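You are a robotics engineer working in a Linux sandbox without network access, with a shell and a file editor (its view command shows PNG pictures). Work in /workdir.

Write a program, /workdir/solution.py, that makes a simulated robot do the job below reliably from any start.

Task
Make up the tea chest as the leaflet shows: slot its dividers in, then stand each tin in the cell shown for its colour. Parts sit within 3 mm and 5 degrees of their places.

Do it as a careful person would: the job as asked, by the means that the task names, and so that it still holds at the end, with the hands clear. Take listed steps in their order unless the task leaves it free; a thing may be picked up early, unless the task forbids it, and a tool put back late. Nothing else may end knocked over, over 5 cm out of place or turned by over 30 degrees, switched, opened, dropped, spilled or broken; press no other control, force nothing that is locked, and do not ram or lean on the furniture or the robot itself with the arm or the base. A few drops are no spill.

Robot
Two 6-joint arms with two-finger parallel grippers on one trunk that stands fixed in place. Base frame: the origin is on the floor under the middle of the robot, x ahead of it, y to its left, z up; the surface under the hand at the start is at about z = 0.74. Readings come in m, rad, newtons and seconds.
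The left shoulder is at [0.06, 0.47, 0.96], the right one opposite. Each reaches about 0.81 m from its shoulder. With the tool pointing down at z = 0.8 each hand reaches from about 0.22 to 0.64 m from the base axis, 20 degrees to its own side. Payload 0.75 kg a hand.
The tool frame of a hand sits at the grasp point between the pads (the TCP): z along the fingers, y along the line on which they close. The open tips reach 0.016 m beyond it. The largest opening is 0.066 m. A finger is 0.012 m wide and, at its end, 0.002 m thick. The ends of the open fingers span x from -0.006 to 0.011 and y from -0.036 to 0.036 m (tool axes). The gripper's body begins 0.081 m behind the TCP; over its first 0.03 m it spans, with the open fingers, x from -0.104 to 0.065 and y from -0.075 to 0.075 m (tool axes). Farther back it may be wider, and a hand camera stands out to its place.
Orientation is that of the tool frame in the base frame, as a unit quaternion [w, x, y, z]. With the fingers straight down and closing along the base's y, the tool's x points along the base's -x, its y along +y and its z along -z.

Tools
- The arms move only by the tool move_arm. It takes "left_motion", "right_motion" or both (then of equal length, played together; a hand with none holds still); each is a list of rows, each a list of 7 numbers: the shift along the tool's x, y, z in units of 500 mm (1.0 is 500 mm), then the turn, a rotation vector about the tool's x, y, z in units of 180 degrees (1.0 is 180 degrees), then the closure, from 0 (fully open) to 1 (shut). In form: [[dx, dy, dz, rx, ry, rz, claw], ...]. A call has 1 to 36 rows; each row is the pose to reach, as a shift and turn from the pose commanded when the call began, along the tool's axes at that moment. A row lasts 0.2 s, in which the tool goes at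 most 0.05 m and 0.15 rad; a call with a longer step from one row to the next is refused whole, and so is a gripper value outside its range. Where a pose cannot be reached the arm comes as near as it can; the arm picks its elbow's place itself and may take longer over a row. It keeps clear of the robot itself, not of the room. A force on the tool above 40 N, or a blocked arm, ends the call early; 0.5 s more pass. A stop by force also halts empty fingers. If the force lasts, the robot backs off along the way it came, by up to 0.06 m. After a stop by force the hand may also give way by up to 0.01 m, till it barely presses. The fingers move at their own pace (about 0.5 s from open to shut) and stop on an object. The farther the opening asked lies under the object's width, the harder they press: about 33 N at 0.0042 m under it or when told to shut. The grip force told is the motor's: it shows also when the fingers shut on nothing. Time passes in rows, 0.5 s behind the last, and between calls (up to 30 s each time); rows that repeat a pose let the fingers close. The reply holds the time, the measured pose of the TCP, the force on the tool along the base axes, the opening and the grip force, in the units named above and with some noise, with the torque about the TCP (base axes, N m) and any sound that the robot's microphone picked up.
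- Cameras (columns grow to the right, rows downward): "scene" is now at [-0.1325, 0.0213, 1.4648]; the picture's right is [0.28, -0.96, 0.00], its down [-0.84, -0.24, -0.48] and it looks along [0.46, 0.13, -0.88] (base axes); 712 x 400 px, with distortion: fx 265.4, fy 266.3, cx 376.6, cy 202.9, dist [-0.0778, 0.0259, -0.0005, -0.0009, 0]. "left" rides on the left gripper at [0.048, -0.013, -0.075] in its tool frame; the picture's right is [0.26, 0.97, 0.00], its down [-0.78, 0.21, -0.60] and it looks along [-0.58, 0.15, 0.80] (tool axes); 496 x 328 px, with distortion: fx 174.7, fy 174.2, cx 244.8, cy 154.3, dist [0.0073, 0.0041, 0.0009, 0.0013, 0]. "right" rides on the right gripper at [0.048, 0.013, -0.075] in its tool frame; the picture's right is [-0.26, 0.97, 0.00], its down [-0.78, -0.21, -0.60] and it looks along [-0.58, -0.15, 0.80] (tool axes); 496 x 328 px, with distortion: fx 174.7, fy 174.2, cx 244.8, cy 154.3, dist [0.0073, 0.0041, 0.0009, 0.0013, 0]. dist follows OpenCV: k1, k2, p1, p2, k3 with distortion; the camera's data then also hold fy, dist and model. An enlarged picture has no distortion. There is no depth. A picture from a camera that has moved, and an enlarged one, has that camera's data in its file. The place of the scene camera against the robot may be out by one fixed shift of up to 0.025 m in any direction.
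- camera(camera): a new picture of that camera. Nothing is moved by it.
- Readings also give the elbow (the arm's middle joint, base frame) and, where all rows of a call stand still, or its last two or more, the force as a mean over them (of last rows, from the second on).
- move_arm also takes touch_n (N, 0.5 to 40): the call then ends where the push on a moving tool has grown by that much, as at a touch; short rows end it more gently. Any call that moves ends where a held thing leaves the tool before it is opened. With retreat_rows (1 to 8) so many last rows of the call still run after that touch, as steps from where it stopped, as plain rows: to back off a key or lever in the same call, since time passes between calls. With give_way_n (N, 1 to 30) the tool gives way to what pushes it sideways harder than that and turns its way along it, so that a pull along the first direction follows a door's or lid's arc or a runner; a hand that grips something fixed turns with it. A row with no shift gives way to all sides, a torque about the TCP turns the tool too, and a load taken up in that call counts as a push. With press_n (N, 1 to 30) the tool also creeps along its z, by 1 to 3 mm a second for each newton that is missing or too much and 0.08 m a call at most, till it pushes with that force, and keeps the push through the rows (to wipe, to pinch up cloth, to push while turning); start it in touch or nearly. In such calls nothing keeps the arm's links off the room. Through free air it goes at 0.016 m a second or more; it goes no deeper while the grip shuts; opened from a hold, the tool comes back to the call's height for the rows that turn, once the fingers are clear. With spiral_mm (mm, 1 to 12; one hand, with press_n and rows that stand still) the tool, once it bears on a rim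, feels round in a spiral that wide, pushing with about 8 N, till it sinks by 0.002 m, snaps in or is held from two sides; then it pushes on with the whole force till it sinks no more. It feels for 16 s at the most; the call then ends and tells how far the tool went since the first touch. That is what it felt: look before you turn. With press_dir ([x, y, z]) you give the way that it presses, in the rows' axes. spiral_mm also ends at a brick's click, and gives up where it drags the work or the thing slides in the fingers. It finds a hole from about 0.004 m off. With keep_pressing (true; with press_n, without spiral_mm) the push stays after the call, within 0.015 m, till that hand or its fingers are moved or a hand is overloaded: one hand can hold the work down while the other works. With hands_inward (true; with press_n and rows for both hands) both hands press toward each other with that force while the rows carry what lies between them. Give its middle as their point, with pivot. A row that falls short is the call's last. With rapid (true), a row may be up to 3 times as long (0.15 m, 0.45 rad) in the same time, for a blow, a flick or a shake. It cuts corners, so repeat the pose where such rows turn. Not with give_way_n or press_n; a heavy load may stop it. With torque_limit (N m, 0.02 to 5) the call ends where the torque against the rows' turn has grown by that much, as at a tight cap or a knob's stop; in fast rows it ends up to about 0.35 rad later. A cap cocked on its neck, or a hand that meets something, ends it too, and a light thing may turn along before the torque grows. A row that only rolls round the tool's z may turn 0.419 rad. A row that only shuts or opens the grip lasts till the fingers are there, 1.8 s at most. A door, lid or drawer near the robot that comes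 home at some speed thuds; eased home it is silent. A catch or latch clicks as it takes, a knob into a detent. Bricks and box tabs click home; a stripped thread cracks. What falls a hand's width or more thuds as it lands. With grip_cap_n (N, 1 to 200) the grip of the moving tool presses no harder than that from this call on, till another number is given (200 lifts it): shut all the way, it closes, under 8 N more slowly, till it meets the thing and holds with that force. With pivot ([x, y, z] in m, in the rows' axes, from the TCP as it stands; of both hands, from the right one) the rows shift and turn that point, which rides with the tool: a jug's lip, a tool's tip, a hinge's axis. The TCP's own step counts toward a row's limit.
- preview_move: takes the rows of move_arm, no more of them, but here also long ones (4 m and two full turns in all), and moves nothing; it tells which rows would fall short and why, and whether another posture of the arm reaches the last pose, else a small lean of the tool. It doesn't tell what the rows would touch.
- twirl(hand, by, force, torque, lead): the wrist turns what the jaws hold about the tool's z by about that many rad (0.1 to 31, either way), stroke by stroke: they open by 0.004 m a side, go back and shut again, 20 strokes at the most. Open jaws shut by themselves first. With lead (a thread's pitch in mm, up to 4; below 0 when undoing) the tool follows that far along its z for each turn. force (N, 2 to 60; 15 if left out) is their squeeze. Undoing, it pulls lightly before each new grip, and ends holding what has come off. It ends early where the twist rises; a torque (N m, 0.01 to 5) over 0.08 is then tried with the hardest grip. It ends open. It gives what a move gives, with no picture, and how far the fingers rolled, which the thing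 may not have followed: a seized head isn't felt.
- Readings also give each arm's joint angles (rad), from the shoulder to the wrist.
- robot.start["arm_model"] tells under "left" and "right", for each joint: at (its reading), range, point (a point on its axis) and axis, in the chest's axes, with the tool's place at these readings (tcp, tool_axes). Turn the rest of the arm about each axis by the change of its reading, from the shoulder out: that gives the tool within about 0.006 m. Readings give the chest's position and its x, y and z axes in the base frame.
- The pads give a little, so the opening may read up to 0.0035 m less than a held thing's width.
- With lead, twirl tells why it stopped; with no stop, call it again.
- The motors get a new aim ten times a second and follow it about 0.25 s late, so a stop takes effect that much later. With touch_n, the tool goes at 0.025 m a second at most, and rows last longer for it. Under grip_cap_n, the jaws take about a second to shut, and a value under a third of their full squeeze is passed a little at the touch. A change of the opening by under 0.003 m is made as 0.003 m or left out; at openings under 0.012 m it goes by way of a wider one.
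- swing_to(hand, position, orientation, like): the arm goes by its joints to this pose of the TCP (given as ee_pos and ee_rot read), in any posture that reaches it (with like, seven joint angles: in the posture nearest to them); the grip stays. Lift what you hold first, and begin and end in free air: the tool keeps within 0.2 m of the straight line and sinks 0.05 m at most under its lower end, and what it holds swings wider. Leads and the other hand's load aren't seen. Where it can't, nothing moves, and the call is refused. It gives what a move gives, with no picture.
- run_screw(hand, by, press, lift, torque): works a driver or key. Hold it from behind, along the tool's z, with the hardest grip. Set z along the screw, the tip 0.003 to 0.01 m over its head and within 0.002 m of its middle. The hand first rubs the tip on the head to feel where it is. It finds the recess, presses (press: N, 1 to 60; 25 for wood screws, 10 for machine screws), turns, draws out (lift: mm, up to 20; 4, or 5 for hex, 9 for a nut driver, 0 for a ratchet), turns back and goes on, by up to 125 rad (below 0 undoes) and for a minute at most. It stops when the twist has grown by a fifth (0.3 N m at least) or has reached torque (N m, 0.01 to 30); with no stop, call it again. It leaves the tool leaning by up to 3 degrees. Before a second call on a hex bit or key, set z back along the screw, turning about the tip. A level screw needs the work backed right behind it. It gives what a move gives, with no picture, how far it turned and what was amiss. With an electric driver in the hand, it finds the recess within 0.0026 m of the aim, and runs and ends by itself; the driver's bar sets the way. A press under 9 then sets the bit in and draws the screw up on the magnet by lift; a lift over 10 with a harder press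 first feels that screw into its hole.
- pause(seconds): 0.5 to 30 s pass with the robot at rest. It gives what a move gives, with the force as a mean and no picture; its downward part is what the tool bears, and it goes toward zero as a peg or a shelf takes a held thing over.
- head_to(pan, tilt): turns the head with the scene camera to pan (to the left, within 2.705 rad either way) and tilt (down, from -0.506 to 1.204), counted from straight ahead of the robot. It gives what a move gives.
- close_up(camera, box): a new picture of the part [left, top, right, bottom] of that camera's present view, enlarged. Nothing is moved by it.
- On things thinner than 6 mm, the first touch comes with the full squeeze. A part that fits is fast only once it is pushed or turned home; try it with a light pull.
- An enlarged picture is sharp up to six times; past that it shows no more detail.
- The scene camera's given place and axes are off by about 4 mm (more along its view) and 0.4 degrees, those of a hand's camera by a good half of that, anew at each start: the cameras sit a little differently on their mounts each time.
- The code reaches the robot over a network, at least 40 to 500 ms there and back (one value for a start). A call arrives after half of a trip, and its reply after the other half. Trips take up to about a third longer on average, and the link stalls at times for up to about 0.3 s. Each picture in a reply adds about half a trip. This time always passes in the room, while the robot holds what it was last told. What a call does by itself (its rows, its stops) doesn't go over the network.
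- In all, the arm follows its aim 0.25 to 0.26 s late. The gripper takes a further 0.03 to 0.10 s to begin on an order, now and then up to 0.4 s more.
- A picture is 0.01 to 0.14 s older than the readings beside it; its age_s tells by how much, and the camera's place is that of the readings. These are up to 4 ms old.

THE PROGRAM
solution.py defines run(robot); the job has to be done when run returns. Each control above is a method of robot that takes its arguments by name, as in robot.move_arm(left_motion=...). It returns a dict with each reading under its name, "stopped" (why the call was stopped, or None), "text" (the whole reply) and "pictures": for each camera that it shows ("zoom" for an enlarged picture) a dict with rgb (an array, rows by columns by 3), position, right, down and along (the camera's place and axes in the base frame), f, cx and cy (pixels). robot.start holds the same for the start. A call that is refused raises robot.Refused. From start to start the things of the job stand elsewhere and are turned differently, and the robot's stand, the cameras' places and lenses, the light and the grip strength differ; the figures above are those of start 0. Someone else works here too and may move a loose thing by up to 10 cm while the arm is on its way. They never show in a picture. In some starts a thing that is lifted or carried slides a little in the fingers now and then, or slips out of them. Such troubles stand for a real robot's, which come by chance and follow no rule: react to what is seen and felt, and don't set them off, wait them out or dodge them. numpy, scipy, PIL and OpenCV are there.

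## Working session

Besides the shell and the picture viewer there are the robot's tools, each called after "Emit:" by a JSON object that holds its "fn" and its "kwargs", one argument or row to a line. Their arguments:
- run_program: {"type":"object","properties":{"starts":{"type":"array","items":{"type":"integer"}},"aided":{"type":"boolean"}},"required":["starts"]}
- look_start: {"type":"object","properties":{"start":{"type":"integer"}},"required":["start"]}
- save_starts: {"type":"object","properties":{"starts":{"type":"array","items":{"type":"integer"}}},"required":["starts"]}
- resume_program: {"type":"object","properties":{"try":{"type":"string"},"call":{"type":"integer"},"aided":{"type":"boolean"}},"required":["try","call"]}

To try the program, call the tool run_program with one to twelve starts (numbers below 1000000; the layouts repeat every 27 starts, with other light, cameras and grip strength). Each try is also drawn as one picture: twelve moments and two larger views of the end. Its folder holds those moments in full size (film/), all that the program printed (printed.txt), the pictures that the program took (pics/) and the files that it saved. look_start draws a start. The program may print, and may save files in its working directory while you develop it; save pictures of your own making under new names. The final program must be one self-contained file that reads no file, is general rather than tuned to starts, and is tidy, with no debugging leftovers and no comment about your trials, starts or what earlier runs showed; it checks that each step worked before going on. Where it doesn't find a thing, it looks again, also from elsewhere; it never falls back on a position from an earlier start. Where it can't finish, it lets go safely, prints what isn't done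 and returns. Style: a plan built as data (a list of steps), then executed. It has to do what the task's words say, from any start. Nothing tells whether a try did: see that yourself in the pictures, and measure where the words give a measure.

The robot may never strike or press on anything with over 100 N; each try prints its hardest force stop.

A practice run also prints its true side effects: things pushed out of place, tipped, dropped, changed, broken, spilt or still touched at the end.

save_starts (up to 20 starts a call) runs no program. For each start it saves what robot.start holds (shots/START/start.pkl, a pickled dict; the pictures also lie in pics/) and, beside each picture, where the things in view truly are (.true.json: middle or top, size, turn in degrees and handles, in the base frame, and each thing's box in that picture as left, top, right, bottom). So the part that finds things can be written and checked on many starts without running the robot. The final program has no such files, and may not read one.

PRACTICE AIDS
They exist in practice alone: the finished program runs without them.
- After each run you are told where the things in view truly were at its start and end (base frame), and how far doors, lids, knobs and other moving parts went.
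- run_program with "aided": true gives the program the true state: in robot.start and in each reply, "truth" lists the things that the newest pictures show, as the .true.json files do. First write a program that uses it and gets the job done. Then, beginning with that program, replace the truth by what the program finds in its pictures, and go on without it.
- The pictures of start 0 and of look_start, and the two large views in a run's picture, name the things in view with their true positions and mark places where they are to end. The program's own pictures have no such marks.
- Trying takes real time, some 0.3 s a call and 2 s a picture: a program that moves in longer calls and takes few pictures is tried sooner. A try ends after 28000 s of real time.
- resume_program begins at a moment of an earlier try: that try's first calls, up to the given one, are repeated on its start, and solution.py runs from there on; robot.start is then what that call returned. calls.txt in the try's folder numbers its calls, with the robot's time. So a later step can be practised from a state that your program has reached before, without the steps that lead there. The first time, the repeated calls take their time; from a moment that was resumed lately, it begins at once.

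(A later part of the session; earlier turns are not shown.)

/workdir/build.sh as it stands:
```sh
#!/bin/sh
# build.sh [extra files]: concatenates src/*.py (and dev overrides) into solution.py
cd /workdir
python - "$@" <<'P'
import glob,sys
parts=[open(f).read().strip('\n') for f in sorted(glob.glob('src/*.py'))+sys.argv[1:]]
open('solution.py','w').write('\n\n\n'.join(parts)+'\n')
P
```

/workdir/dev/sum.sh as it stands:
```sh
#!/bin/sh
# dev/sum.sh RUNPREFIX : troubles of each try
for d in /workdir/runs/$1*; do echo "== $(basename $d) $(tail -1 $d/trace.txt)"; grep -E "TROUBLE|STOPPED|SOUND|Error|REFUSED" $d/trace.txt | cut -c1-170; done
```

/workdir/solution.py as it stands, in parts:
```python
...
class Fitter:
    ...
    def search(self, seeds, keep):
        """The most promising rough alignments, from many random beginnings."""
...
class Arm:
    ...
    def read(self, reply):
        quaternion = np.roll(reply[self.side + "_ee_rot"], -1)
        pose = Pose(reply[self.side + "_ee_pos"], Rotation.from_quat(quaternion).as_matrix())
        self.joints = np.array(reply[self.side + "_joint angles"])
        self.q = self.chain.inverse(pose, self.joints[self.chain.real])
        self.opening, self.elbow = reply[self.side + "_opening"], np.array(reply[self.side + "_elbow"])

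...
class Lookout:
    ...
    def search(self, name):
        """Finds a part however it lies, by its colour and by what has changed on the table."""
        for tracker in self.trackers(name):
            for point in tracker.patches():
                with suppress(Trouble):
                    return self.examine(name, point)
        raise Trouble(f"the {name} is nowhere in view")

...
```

Emit:
{"fn": "run_program", "kwargs": {
  "starts": [145,146,147,148,149,150,151,162,168,170],
  "aided": true
}}

```text
start 145: the program ran to its end; ended at 1055 s after 683 calls; force stops 0; side effects: none; picture: runs/046_start145/film.png
truly, at the start (base frame, m): bamboo tea chest middle [0.391, 0.101, 0.763], turned -101.0 degrees; long divider middle [0.458, 0.363, 0.766], turned -111.0 degrees; short divider middle [0.357, 0.401, 0.766], turned -111.0 degrees; short divider middle [0.39, 0.389, 0.766], turned -111.0 degrees; short divider middle [0.424, 0.376, 0.766], turned -111.0 degrees; green tea tin middle [0.603, -0.099, 0.773], turned 171.0 degrees; yellow tea tin middle [0.263, -0.183, 0.773], turned -76.0 degrees; red tea tin middle [0.426, -0.137, 0.773], turned -38.0 degrees; cream tea tin middle [0.246, 0.039, 0.773], turned 152.0 degrees; blue tea tin middle [0.523, 0.032, 0.773], turned 45.0 degrees; black tea tin middle [0.472, -0.269, 0.773], turned -15.0 degrees; orange tea tin middle [0.346, -0.153, 0.773], turned 32.0 degrees; purple tea tin middle [0.336, -0.311, 0.773], turned 57.0 degrees; divider stand middle [0.407, 0.382, 0.749], turned -111.0 degrees; leaflet middle [0.718, 0.174, 0.873], turned -89.0 degrees
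truly, at the end (base frame, m): bamboo tea chest middle [0.391, 0.101, 0.763], turned -100.0 degrees; long divider middle [0.392, 0.1, 0.767], turned 80.0 degrees; short divider middle [0.382, 0.049, 0.767], turned 170.0 degrees; short divider middle [0.392, 0.101, 0.767], turned 170.0 degrees; short divider middle [0.402, 0.152, 0.767], turned 170.0 degrees; green tea tin middle [0.432, 0.173, 0.78], turned -154.0 degrees; yellow tea tin middle [0.422, 0.121, 0.78], turned -163.0 degrees; red tea tin middle [0.414, 0.069, 0.78], turned -18.0 degrees; cream tea tin middle [0.403, 0.017, 0.78], turned 112.0 degrees; blue tea tin middle [0.381, 0.183, 0.78], turned 35.0 degrees; black tea tin middle [0.371, 0.13, 0.78], turned -69.0 degrees; orange tea tin middle [0.362, 0.079, 0.78], turned -38.0 degrees; purple tea tin middle [0.351, 0.027, 0.78], turned 62.0 degrees; black roller middle [0.26, -0.76, 0.752], turned -90.0 degrees; divider stand middle [0.405, 0.383, 0.749], turned -111.0 degrees; rusty roller middle [0.36, -0.77, 0.752], turned -90.0 degrees

start 146: the program ran to its end; ended at 1060 s after 597 calls; force stops 0; side effects: none; picture: runs/046_start146/film.png
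truly, at the start (base frame, m): bamboo tea chest middle [0.427, -0.034, 0.763], turned -84.0 degrees; long divider middle [0.564, 0.344, 0.766], turned -57.0 degrees; short divider middle [0.473, 0.285, 0.766], turned -57.0 degrees; short divider middle [0.504, 0.305, 0.766], turned -57.0 degrees; short divider middle [0.534, 0.324, 0.766], turned -57.0 degrees; green tea tin middle [0.601, -0.185, 0.773], turned -18.0 degrees; yellow tea tin middle [0.603, -0.059, 0.773], turned -71.0 degrees; red tea tin middle [0.562, -0.282, 0.773], turned -140.0 degrees; cream tea tin middle [0.308, -0.303, 0.773], turned 125.0 degrees; blue tea tin middle [0.573, 0.09, 0.773], turned 53.0 degrees; black tea tin middle [0.429, -0.293, 0.773], turned 32.0 degrees; orange tea tin middle [0.357, -0.198, 0.773], turned -81.0 degrees; purple tea tin middle [0.399, -0.462, 0.773], turned 116.0 degrees; divider stand middle [0.519, 0.314, 0.749], turned -57.0 degrees; leaflet middle [0.777, -0.048, 0.873], turned -91.0 degrees
truly, at the end (base frame, m): bamboo tea chest middle [0.389, 0.003, 0.763], turned -113.0 degrees; long divider middle [0.39, 0.003, 0.767], turned -113.0 degrees; short divider middle [0.369, -0.047, 0.767], turned -23.0 degrees; short divider middle [0.39, 0.002, 0.767], turned -23.0 degrees; short divider middle [0.41, 0.051, 0.767], turned -23.0 degrees; green tea tin middle [0.445, 0.064, 0.78], turned 6.0 degrees; yellow tea tin middle [0.424, 0.017, 0.78], turned -49.0 degrees; red tea tin middle [0.405, -0.032, 0.78], turned -103.0 degrees; cream tea tin middle [0.384, -0.082, 0.78], turned 147.0 degrees; blue tea tin middle [0.396, 0.085, 0.78], turned 14.0 degrees; black tea tin middle [0.375, 0.036, 0.78], turned 25.0 degrees; orange tea tin middle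 [0.356, -0.011, 0.78], turned -104.0 degrees; purple tea tin middle [0.336, -0.061, 0.78], turned 138.0 degrees

start 147: the program ran to its end; ended at 1085 s after 670 calls; force stops 0; side effects: none; picture: runs/046_start147/film.png
truly, at the start (base frame, m): bamboo tea chest middle [0.469, 0.108, 0.763], turned 63.0 degrees; long divider middle [0.518, 0.365, 0.766], turned -92.0 degrees; short divider middle [0.41, 0.368, 0.766], turned -92.0 degrees; short divider middle [0.446, 0.367, 0.766], turned -92.0 degrees; short divider middle [0.482, 0.366, 0.766], turned -92.0 degrees; green tea tin middle [0.362, -0.114, 0.773], turned 86.0 degrees; yellow tea tin middle [0.451, -0.103, 0.773], turned 1.0 degrees; red tea tin middle [0.316, 0.028, 0.773], turned 177.0 degrees; cream tea tin middle [0.232, -0.079, 0.773], turned 132.0 degrees; blue tea tin middle [0.305, -0.212, 0.773], turned 127.0 degrees; black tea tin middle [0.247, 0.195, 0.773], turned -87.0 degrees; orange tea tin middle [0.526, -0.133, 0.773], turned 0.0 degrees; purple tea tin middle [0.406, -0.264, 0.773], turned 94.0 degrees
truly, at the end (base frame, m): bamboo tea chest middle [0.462, 0.118, 0.763], turned 65.0 degrees; long divider middle [0.462, 0.118, 0.767], turned -115.0 degrees; short divider middle [0.484, 0.166, 0.767], turned -25.0 degrees; short divider middle [0.462, 0.118, 0.767], turned -25.0 degrees; short divider middle [0.44, 0.07, 0.767], turned -24.0 degrees; green tea tin middle [0.403, 0.058, 0.78], turned 91.0 degrees; yellow tea tin middle [0.427, 0.107, 0.78], turned 36.0 degrees; red tea tin middle [0.448, 0.153, 0.78], turned 137.0 degrees; cream tea tin middle [0.47, 0.202, 0.78], turned 77.0 degrees; blue tea tin middle [0.453, 0.036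, 0.78], turned 103.0 degrees; black tea tin middle [0.474, 0.083, 0.78], turned -127.0 degrees; orange tea tin middle [0.497, 0.131, 0.78], turned 50.0 degrees; purple tea tin middle [0.519, 0.179, 0.78], turned 145.0 degrees; black roller middle [0.26, -0.76, 0.752], turned -90.0 degrees; rusty roller middle [0.36, -0.77, 0.752], turned -90.0 degrees; divider stand middle [0.463, 0.366, 0.749], turned -92.0 degrees

start 148: the program ran to its end; ended at 1059 s after 675 calls; force stops 0; side effects: none; picture: runs/046_start148/film.png
truly, at the start (base frame, m): bamboo tea chest middle [0.462, 0.01, 0.763], turned 10.0 degrees; long divider middle [0.41, 0.205, 0.766], turned -127.0 degrees; short divider middle [0.323, 0.27, 0.766], turned -127.0 degrees; short divider middle [0.352, 0.249, 0.766], turned -127.0 degrees; short divider middle [0.381, 0.227, 0.766], turned -127.0 degrees; green tea tin middle [0.318, -0.266, 0.773], turned -160.0 degrees; yellow tea tin middle [0.428, -0.163, 0.773], turned -139.0 degrees; red tea tin middle [0.524, -0.142, 0.773], turned 98.0 degrees; cream tea tin middle [0.51, -0.417, 0.773], turned -20.0 degrees; blue tea tin middle [0.259, 0.011, 0.773], turned 7.0 degrees; black tea tin middle [0.334, -0.185, 0.773], turned 17.0 degrees; orange tea tin middle [0.532, -0.302, 0.773], turned -122.0 degrees; purple tea tin middle [0.383, -0.413, 0.773], turned -82.0 degrees; divider stand middle [0.366, 0.238, 0.749], turned -127.0 degrees; leaflet middle [0.721, -0.066, 0.873], turned -85.0 degrees
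truly, at the end (base frame, m): bamboo tea chest middle [0.461, 0.013, 0.763], turned 8.0 degrees; long divider middle [0.461, 0.013, 0.767], turned -172.0 degrees; short divider middle [0.514, 0.021, 0.767], turned -82.0 degrees; short divider middle [0.461, 0.014, 0.767], turned -82.0 degrees; short divider middle [0.409, 0.006, 0.767], turned 98.0 degrees; green tea tin middle [0.379, 0.029, 0.78], turned -168.0 degrees; yellow tea tin middle [0.431, 0.037, 0.78], turned -132.0 degrees; red tea tin middle [0.484, 0.044, 0.78], turned 165.0 degrees; cream tea tin middle [0.535, 0.052, 0.78], turned 77.0 degrees; blue tea tin middle [0.387, -0.022, 0.78], turned -31.0 degrees; black tea tin middle [0.438, -0.017, 0.78], turned 23.0 degrees; orange tea tin middle [0.491, -0.009, 0.78], turned -85.0 degrees; purple tea tin middle [0.543, 0.0, 0.78], turned -15.0 degrees

start 149: the program ran to its end; ended at 867 s after 580 calls; force stops 0; side effects: none; picture: runs/046_start149/film.png
truly, at the start (base frame, m): bamboo tea chest middle [0.319, -0.071, 0.763], turned -89.0 degrees; long divider middle [0.36, 0.17, 0.766], turned -80.0 degrees; short divider middle [0.253, 0.151, 0.766], turned -80.0 degrees; short divider middle [0.289, 0.157, 0.766], turned -80.0 degrees; short divider middle [0.324, 0.163, 0.766], turned -80.0 degrees; green tea tin middle [0.533, 0.109, 0.773], turned 41.0 degrees; yellow tea tin middle [0.444, -0.472, 0.773], turned 172.0 degrees; red tea tin middle [0.454, 0.005, 0.773], turned 60.0 degrees; cream tea tin middle [0.296, -0.242, 0.773], turned -117.0 degrees; blue tea tin middle [0.59, -0.291, 0.773], turned 13.0 degrees; black tea tin middle [0.448, -0.078, 0.773], turned -150.0 degrees; orange tea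 tin middle [0.346, -0.325, 0.773], turned -177.0 degrees; purple tea tin middle [0.278, -0.456, 0.773], turned -113.0 degrees; divider stand middle [0.306, 0.16, 0.749], turned -80.0 degrees
truly, at the end (base frame, m): bamboo tea chest middle [0.319, -0.068, 0.763], turned -87.0 degrees; long divider middle [0.32, -0.068, 0.767], turned -87.0 degrees; short divider middle [0.322, -0.122, 0.767], turned -177.0 degrees; short divider middle [0.32, -0.068, 0.767], turned 3.0 degrees; short divider middle [0.317, -0.015, 0.767], turned 2.0 degrees; green tea tin middle [0.341, 0.012, 0.78], turned 28.0 degrees; yellow tea tin middle [0.344, -0.042, 0.78], turned -125.0 degrees; red tea tin middle [0.348, -0.093, 0.78], turned 63.0 degrees; cream tea tin middle [0.351, -0.146, 0.78], turned -114.0 degrees; blue tea tin middle [0.289, 0.01, 0.78], turned 45.0 degrees; black tea tin middle [0.291, -0.044, 0.78], turned -147.0 degrees; orange tea tin middle [0.295, -0.096, 0.78], turned -162.0 degrees; purple tea tin middle [0.298, -0.149, 0.78], turned -66.0 degrees; black roller middle [0.26, -0.86, 0.752], turned -90.0 degrees

start 150: the program ran to its end; ended at 1132 s after 702 calls; force stops 0; side effects: none; picture: runs/046_start150/film.png
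truly, at the start (base frame, m): bamboo tea chest middle [0.401, 0.143, 0.763], turned -101.0 degrees; long divider middle [0.552, 0.352, 0.766], turned -81.0 degrees; short divider middle [0.445, 0.335, 0.766], turned -81.0 degrees; short divider middle [0.48, 0.341, 0.766], turned -81.0 degrees; short divider middle [0.516, 0.346, 0.766], turned -81.0 degrees; green tea tin middle [0.468, -0.281, 0.773], turned 122.0 degrees; yellow tea tin middle [0.367, -0.157, 0.773], turned 103.0 degrees; red tea tin middle [0.601, 0.039, 0.773], turned 179.0 degrees; cream tea tin middle [0.302, -0.058, 0.773], turned -83.0 degrees; blue tea tin middle [0.469, -0.15, 0.773], turned -36.0 degrees; black tea tin middle [0.635, -0.221, 0.773], turned 150.0 degrees; orange tea tin middle [0.49, -0.062, 0.773], turned 10.0 degrees; purple tea tin middle [0.383, -0.271, 0.773], turned 16.0 degrees
truly, at the end (base frame, m): bamboo tea chest middle [0.399, 0.145, 0.763], turned -101.0 degrees; long divider middle [0.4, 0.144, 0.767], turned -101.0 degrees; short divider middle [0.389, 0.092, 0.767], turned -11.0 degrees; short divider middle [0.399, 0.145, 0.767], turned -11.0 degrees; short divider middle [0.409, 0.196, 0.767], turned -11.0 degrees; green tea tin middle [0.439, 0.219, 0.78], turned 155.0 degrees; yellow tea tin middle [0.429, 0.166, 0.78], turned 106.0 degrees; red tea tin middle [0.42, 0.114, 0.78], turned 108.0 degrees; cream tea tin middle [0.41, 0.062, 0.78], turned -79.0 degrees; blue tea tin middle [0.389, 0.227, 0.78], turned -18.0 degrees; black tea tin middle [0.378, 0.176, 0.78], turned -162.0 degrees; orange tea tin middle [0.368, 0.124, 0.78], turned 44.0 degrees; purple tea tin middle [0.359, 0.072, 0.78], turned 19.0 degrees; black roller middle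 [0.31, -0.76, 0.752], turned -90.0 degrees; rusty roller middle [0.41, -0.77, 0.752], turned -90.0 degrees; bronze collar middle [0.32, -0.85, 0.756], turned -90.0 degrees

start 151: the program ran to its end; ended at 1103 s after 625 calls; force stops 0; side effects: none; picture: runs/046_start151/film.png
truly, at the start (base frame, m): bamboo tea chest middle [0.347, 0.047, 0.763], turned -92.0 degrees; long divider middle [0.498, 0.326, 0.766], turned -102.0 degrees; short divider middle [0.393, 0.348, 0.766], turned -102.0 degrees; short divider middle [0.428, 0.341, 0.766], turned -102.0 degrees; short divider middle [0.463, 0.333, 0.766], turned -102.0 degrees; green tea tin middle [0.501, -0.143, 0.773], turned 152.0 degrees; yellow tea tin middle [0.276, -0.193, 0.773], turned 22.0 degrees; red tea tin middle [0.678, -0.238, 0.773], turned -7.0 degrees; cream tea tin middle [0.407, -0.165, 0.773], turned -55.0 degrees; blue tea tin middle [0.563, -0.013, 0.773], turned -3.0 degrees; black tea tin middle [0.49, 0.12, 0.773], turned -107.0 degrees; orange tea tin middle [0.524, -0.396, 0.773], turned 66.0 degrees; purple tea tin middle [0.354, -0.328, 0.773], turned -140.0 degrees; divider stand middle [0.446, 0.337, 0.749], turned -102.0 degrees
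truly, at the end (base frame, m): bamboo tea chest middle [0.347, 0.05, 0.763], turned -92.0 degrees; long divider middle [0.347, 0.05, 0.767], turned -92.0 degrees; short divider middle [0.345, -0.003, 0.767], turned -2.0 degrees; short divider middle [0.347, 0.05, 0.767], turned -2.0 degrees; short divider middle [0.35, 0.103, 0.767], turned -3.0 degrees; green tea tin middle [0.377, 0.127, 0.78], turned 105.0 degrees; yellow tea tin middle [0.375, 0.076, 0.78], turned 3.0 degrees; red tea tin middle [0.373, 0.021, 0.78], turned 36.0 degrees; cream tea tin middle [0.372, -0.03, 0.78], turned -58.0 degrees; blue tea tin middle [0.325, 0.131, 0.78], turned 24.0 degrees; black tea tin middle [0.321, 0.078, 0.78], turned -110.0 degrees; orange tea tin middle [0.322, 0.025, 0.78], turned 93.0 degrees; purple tea tin middle [0.318, -0.027, 0.78], turned -128.0 degrees; black roller middle [0.31, -0.81, 0.752], turned -90.0 degrees; divider stand middle [0.443, 0.338, 0.749], turned -102.0 degrees

start 162: the program ran to its end; ended at 1386 s after 696 calls; force stops 0; side effects: none; picture: runs/046_start162/film.png
truly, at the start (base frame, m): bamboo tea chest middle [0.495, -0.028, 0.763], turned -151.0 degrees; long divider middle [0.41, 0.225, 0.766], turned -80.0 degrees; short divider middle [0.304, 0.207, 0.766], turned -80.0 degrees; short divider middle [0.339, 0.213, 0.766], turned -80.0 degrees; short divider middle [0.375, 0.219, 0.766], turned -80.0 degrees; green tea tin middle [0.436, -0.351, 0.773], turned -174.0 degrees; yellow tea tin middle [0.519, -0.306, 0.773], turned -1.0 degrees; red tea tin middle [0.312, -0.043, 0.773], turned 151.0 degrees; cream tea tin middle [0.603, -0.284, 0.773], turned -53.0 degrees; blue tea tin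 middle [0.278, -0.222, 0.773], turned -49.0 degrees; black tea tin middle [0.371, -0.192, 0.773], turned 81.0 degrees; orange tea tin middle [0.38, -0.269, 0.773], turned -56.0 degrees; purple tea tin middle [0.276, -0.309, 0.773], turned -129.0 degrees; divider stand middle [0.357, 0.216, 0.749], turned -80.0 degrees
truly, at the end (base frame, m): bamboo tea chest middle [0.452, 0.03, 0.763], turned -163.0 degrees; long divider middle [0.452, 0.03, 0.767], turned 17.0 degrees; short divider middle [0.402, 0.014, 0.767], turned -73.0 degrees; short divider middle [0.453, 0.03, 0.767], turned -73.0 degrees; short divider middle [0.504, 0.045, 0.767], turned -73.0 degrees; green tea tin middle [0.537, 0.028, 0.78], turned -97.0 degrees; yellow tea tin middle [0.484, 0.013, 0.78], turned 30.0 degrees; red tea tin middle [0.434, -0.003, 0.78], turned 168.0 degrees; cream tea tin middle [0.383, -0.018, 0.78], turned -11.0 degrees; blue tea tin middle [0.522, 0.078, 0.78], turned 28.0 degrees; black tea tin middle [0.471, 0.062, 0.78], turned 158.0 degrees; orange tea tin middle [0.42, 0.047, 0.78], turned -54.0 degrees; purple tea tin middle [0.367, 0.032, 0.78], turned -127.0 degrees

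start 168: the program ran to its end; ended at 1409 s after 773 calls; force stops 0; side effects: none; picture: runs/046_start168/film.png
truly, at the start (base frame, m): bamboo tea chest middle [0.484, 0.04, 0.763], turned 69.0 degrees; long divider middle [0.384, 0.304, 0.766], turned -67.0 degrees; short divider middle [0.284, 0.262, 0.766], turned -67.0 degrees; short divider middle [0.317, 0.276, 0.766], turned -67.0 degrees; short divider middle [0.35, 0.29, 0.766], turned -67.0 degrees; green tea tin middle [0.316, 0.105, 0.773], turned -107.0 degrees; yellow tea tin middle [0.344, -0.147, 0.773], turned -171.0 degrees; red tea tin middle [0.426, -0.219, 0.773], turned 174.0 degrees; cream tea tin middle [0.434, -0.298, 0.773], turned -157.0 degrees; blue tea tin middle [0.574, -0.214, 0.773], turned -101.0 degrees; black tea tin middle [0.329, -0.04, 0.773], turned -154.0 degrees; orange tea tin middle [0.46, -0.472, 0.773], turned 72.0 degrees; purple tea tin middle [0.54, -0.3, 0.773], turned -163.0 degrees; divider stand middle [0.334, 0.283, 0.749], turned -67.0 degrees
truly, at the end (base frame, m): bamboo tea chest middle [0.479, 0.044, 0.763], turned 68.0 degrees; long divider middle [0.479, 0.044, 0.767], turned -112.0 degrees; short divider middle [0.498, 0.093, 0.767], turned -22.0 degrees; short divider middle [0.479, 0.045, 0.767], turned -22.0 degrees; short divider middle [0.459, -0.004, 0.767], turned -22.0 degrees; green tea tin middle [0.424, -0.02, 0.78], turned -114.0 degrees; yellow tea tin middle [0.444, 0.03, 0.78], turned -116.0 degrees; red tea tin middle [0.464, 0.078, 0.78], turned -130.0 degrees; cream tea tin middle [0.483, 0.127, 0.78], turned -93.0 degrees; blue tea tin middle [0.474, -0.037, 0.78], turned -88.0 degrees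; black tea tin middle [0.492, 0.011, 0.78], turned -146.0 degrees; orange tea tin middle [0.512, 0.059, 0.78], turned 176.0 degrees; purple tea tin middle [0.532, 0.108, 0.78], turned -121.0 degrees; divider stand middle [0.331, 0.283, 0.749], turned -67.0 degrees

start 170: the program ran to its end; ended at 1052 s after 669 calls; force stops 0; side effects: none; picture: runs/046_start170/film.png
truly, at the start (base frame, m): bamboo tea chest middle [0.335, 0.028, 0.763], turned 50.0 degrees; long divider middle [0.48, 0.28, 0.766], turned -101.0 degrees; short divider middle [0.374, 0.3, 0.766], turned -101.0 degrees; short divider middle [0.409, 0.293, 0.766], turned -101.0 degrees; short divider middle [0.444, 0.287, 0.766], turned -101.0 degrees; green tea tin middle [0.536, -0.109, 0.773], turned 111.0 degrees; yellow tea tin middle [0.225, -0.329, 0.773], turned -145.0 degrees; red tea tin middle [0.563, -0.274, 0.773], turned 175.0 degrees; cream tea tin middle [0.355, -0.282, 0.773], turned -61.0 degrees; blue tea tin middle [0.55, 0.092, 0.773], turned 116.0 degrees; black tea tin middle [0.523, -0.436, 0.773], turned -145.0 degrees; orange tea tin middle [0.309, -0.166, 0.773], turned 127.0 degrees; purple tea tin middle [0.453, -0.356, 0.773], turned -15.0 degrees; divider stand middle [0.427, 0.29, 0.749], turned -101.0 degrees; leaflet middle [0.736, 0.015, 0.873], turned -89.0 degrees
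truly, at the end (base frame, m): bamboo tea chest middle [0.333, 0.029, 0.763], turned 49.0 degrees; long divider middle [0.333, 0.029, 0.767], turned -131.0 degrees; short divider middle [0.368, 0.07, 0.767], turned -41.0 degrees; short divider middle [0.333, 0.029, 0.767], turned -41.0 degrees; short divider middle [0.298, -0.011, 0.767], turned -40.0 degrees; green tea tin middle [0.26, -0.014, 0.78], turned 160.0 degrees; yellow tea tin middle [0.294, 0.026, 0.78], turned -51.0 degrees; red tea tin middle [0.328, 0.067, 0.78], turned -100.0 degrees; cream tea tin middle [0.366, 0.107, 0.78], turned -8.0 degrees; blue tea tin middle [0.302, -0.049, 0.78], turned 79.0 degrees; black tea tin middle [0.335, -0.008, 0.78], turned -81.0 degrees; orange tea tin middle [0.37, 0.033, 0.78], turned 146.0 degrees; purple tea tin middle [0.405, 0.072, 0.78], turned 4.0 degrees
```

```bash
cd /workdir; dev/sum.sh 046 | uniq | cut -c1-130 | head -40; python dev/final.py 046; cat runs/046_*/printed.txt | head; python dev/precise.py 046 | tail -2
```

```text
== 046_start145 [683 1053s] END real 1125
== 046_start146 [597 1058s] END real 1110
== 046_start147 [670 1083s] END real 1181
== 046_start148 [675 1057s] END real 1163
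== 046_start149 [580 866s] END real 992
[467 716s] TROUBLE the orange tin is not where it was expected
== 046_start150 [702 1130s] END real 1209
== 046_start151 [625 1101s] END real 1143
== 046_start162 [696 1383s] END real 1338
== 046_start168 [773 1406s] END real 1392
[424 785s] TROUBLE the blue tin slid in the fingers
== 046_start170 [669 1050s] END real 1136
[104 184s] TROUBLE the first short divider slid in the fingers
[573 905s] TROUBLE the cream tin does not show in the fingers
[574 908s] STOPPED move_arm stopped in row 1 (left hand): the held thing left the tool; the commanded pose is now the measured one
[574 908s] TROUBLE the left arm was stopped: stopped in row 1 (left hand): the held thing left the tool; the commanded pose is now
046_start145 [2.  1.5 2.  1.1 2.5 2.3 1.8 0.3] z [0.78] div z [0.767] tilt 0
046_start146 [1.9 0.3 2.  2.2 1.6 1.7 1.7 2.7] z [0.78] div z [0.767] tilt 0
046_start147 [1.6 1.8 1.2 1.7 1.4 0.8 0.3 0.6] z [0.78] div z [0.767] tilt 0
046_start148 [0.9 1.4 1.2 2.  2.5 0.5 0.6 2.2] z [0.78] div z [0.767] tilt 0
046_start149 [0.8 1.9 1.2 1.4 0.6 1.1 1.1 1.3] z [0.78] div z [0.767] tilt 0
046_start150 [1.6 1.1 0.1 0.2 1.4 0.1 0.1 1.2] z [0.78] div z [0.767] tilt 0
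046_start151 [1.7 0.7 1.7 1.3 1.8 0.7 2.5 1.5] z [0.78] div z [0.767] tilt 0
046_start162 [1.2 1.2 0.4 0.9 1.8 1.8 1.2 1.2] z [0.78] div z [0.767] tilt 0
046_start168 [0.7 0.8 0.6 1.4 2.6 2.2 1.5 1.4] z [0.78] div z [0.767] tilt 0
046_start170 [0.9 1.7 2.5 1.  1.3 0.7 1.4 0.4] z [0.78] div z [0.767] tilt 0
80 mean [0.2 0.8] rms [0.9 1.2] pct [1.4 2.2 2.7]
rms [0.83 0.8 ] radii [1.56 1.62 1.64 1.69 1.78 1.8  1.81 1.84 1.96 1.99 2.2  2.32] med 1.0166741419066783
vs truth [-0.09 -0.59] [0.41 0.5 ]
```

```bash
cd /workdir && awk '/^\[56[0-9] /{p=1} /^\[60[0-9] /{p=0} p' runs/046_start170/trace.txt | grep -vE "scan|mine chest|fit[0-9]+ chest" | cut -c1-175 | head -42
```

```text
[561 883s]    errs {'chest': (9,), 'red': (8,), 'cream': (11,)}
[561 883s] LOCATE cream tin
[562 883s]   fit261 cream v1 sc 0.75 n 158 d [-0.41 -1.93  0.51] [0.04 0.06 0.  ]
[562 883s] TAKE cream tin left cost 1.2 lean 0 grip [-0.5  0.  49. ] back [0. 0. 1.]
[563 895s]     l n35 free err [ 0.63  0.14 -0.15] [ 0.12 -0.12 -0.05] dq [-0.2  1.2 -1.4 -3.2  1.2  0.5] z 116.4 op 65.9
[564 895s]   fit262 cream v1 sc 0.52 n 108 d [-0.47 -0.94 -0.46] [-0.03 -0.02  0.  ]
[566 898s]     l n4 free err [ 0.16 -0.42  0.78] [ 0.11  0.08 -0.05] dq [-0.2  1.  -4.9  0.7  6.2 -1.5] z 91.3 op 65.9
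[567 898s]   fit263 cream v1 sc 0.54 n 140 d [-0.21 -0.15  0.06] [-0.   -0.01  0.  ]
[567 898s] CLOSE_ON cream tin  left cost 1.2 lean 0 grip [-0.5  0.  49. ] back [0. 0. 1.]
[568 900s]     l n5 free err [-0.89  1.04  0.09] [0.19 0.29 0.07] dq [-0.6 -0.9  1.3  4.3  4.7 -2. ] z 67.2 op 65.9
[569 901s]     l n3 free err [-0.49 -0.92  0.56] [-0.5  -0.17  0.05] dq [  1.6  -4.1   5.2   0.9 -10.3   1.8] z 61.7 op 65.9
[570 903s] LIFT left
[571 905s]     l n6 cont err [ 0.53 -1.62  0.42] [-0.09 -0.07 -0.03] dq [ 0.6  2.6 -6.5 -0.6  2.   0.4] z 81.0 op 45.6
[571 905s] CHECK_HOLD left
[573 905s]   fit264 cream v2 sc 0.20 n 133 d [ 7.6  -0.14  2.99] [ 0.09 -5.29  0.01]
[573 905s]   fit265 cream v2 sc 0.18 n 152 d [-2.52  0.   -6.58] [-0.03  2.45  0.  ]
[573 905s]   fit266 cream v2 sc 0.18 n 149 d [10.21  0.11 -1.31] [-0.01 -3.78 -0.  ]
[573 905s]   fit267 cream v2 sc 0.18 n 132 d [ 2.04 -0.31  0.43] [-0.01  2.83 -0.  ]
[573 905s]   fit268 cream v2 sc 0.16 n 129 d [-2.32 -0.25 -8.82] [-0.    2.41  0.  ]
[573 905s]   fit269 cream v2 sc 0.15 n 126 d [ 0.68  0.19 -5.23] [-0.04 -0.68  0.01]
[573 905s]   fit270 cream v2 sc 0.16 n 155 d [ 1.89 -0.61  2.97] [-0.03 -2.02 -0.  ]
[573 905s]   fit271 cream v2 sc 0.17 n 143 d [ 0.51 -0.27 -5.6 ] [-0.04 -2.   -0.01]
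[573 905s]   fit272 cream v2 sc 0.13 n 149 d [ 8.75 -0.44 -0.15] [-0.13 -2.74 -0.02]
[573 905s] TROUBLE the cream tin does not show in the fingers
[573 905s] RECOVER
[574 908s] STOPPED move_arm stopped in row 1 (left hand): the held thing left the tool; the commanded pose is now the measured one
[574 908s] TROUBLE the left arm was stopped: stopped in row 1 (left hand): the held thing left the tool; the commanded pose is now the measured one
[574 908s] RECOVER
[576 912s]     l n14 cont err [ 1.13 -2.31  8.87] [-1.38 -0.83 -0.07] dq [  1.5 -20.4   0.1  -4.5  -7.6   2.1] z 171.6 op 11.9
[576 912s] PUT_IN cream tin
[576 912s] SURVEY
[577 920s]     l n34 free err [ 1.18 -0.57 -3.49] [-1.67 -0.56  0.42] dq [-24.7   3.5   9.6  30.7 -10.2 -14.9] z 336.3 op 11.9
[581 921s]    errs {'chest': (9,), 'red': (8,), 'cream': (9,)}
[581 921s] LOCATE cream tin
[582 921s]   fit275 cream v1 sc 0.75 n 160 d [-0.56 -0.33  0.5 ] [-0.05 -0.01  0.  ]
[582 921s] TAKE cream tin left cost 1.3 lean 0 grip [-0.5  0.  49. ] back [0. 0. 1.]
[583 932s]     l n34 free err [ 0.71  1.24 -0.91] [ 0.19 -0.28 -0.18] dq [ 0.  -0.3  4.  -6.7 -2.5  0.3] z 115.6 op 65.9
[584 932s]   fit276 cream v1 sc 0.58 n 112 d [-0.17 -1.17 -0.73] [-0.01 -0.01  0.  ]
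[586 935s]     l n4 free err [-0.27 -0.45 -0.39] [ 0.07 -0.09 -0.05] dq [ 1.8  1.9 -1.8 -2.3  0.5  2.2] z 90.1 op 65.9
[587 935s]   fit277 cream v1 sc 0.57 n 142 d [-0.27  0.12  0.18] [-0.   -0.01 -0.  ]
[587 935s] CLOSE_ON cream tin  left cost 1.3 lean 0 grip [-0.5  0.  49. ] back [0. 0. 1.]
[588 936s]     l n5 free err [-1.64  0.18  0.28] [-0.17  0.14  0.18] dq [ 1.8 -3.6  5.4  4.3 -3.7  2.3] z 67.2 op 65.9
```

```bash
cd /workdir && ./build.sh && cp solution.py dev/solution_047.py && cp -r src dev/src_047 && python - <<'E'
import ast,re,collections,random,glob
s=open('solution.py').read(); t=ast.parse(s)
print(len(s.split('\n')),'lines; longest',max(map(len,s.split('\n'))))
words=collections.Counter(re.findall(r'[A-Za-z_]\w*',s))
defs={n.name for n in ast.walk(t) if isinstance(n,(ast.FunctionDef,ast.ClassDef))}|{n.id for n in ast.walk(t) if isinstance(n,ast.Name) and isinstance(n.ctx,ast.Store)}|{a.asname or a.name for n in ast.walk(t) if isinstance(n,(ast.Import,ast.ImportFrom)) for a in n.names}|{n.attr for n in ast.walk(t) if isinstance(n,ast.Attribute) and isinstance(n.ctx,ast.Store)}
print('used once:',sorted(d for d in defs if words[d]<2))
print([l.strip()[:100] for l in s.split('\n') if re.search(r'truth|\bopen\(|print\(|pickle|trial|debug|TODO|start \d|\bruns?\b.*#|#.*\bruns?\b|imwrite|sleep',l)])
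used={int(re.search(r'start(\d+)',r).group(1)) for r in glob.glob('runs/*start*')}
r=random.SystemRandom(); pick=[]
while len(pick)<20:
    n=r.randrange(1000,1000000)
    if n not in used and n%27 not in [p%27 for p in pick]: pick.append(n)
print(max(used),pick[:10],pick[10:],[p%27 for p in pick])
E
```

```text
2352 lines; longest 120
used once: ['__call__', '__matmul__']
['print(f"Not done: {step.title} ({job.reasons.get(step.title, \'it has to wait for an earlier step\')})']
170 [270608, 435133, 291692, 127155, 524307, 972304, 240011, 875490, 501466, 655475] [394327, 59015, 832544, 254708, 152879, 487633, 659113, 975786, 516210, 332962] [14, 1, 11, 12, 21, 7, 8, 15, 22, 23, 19, 20, 26, 17, 5, 13, 16, 6, 24, 25]
```

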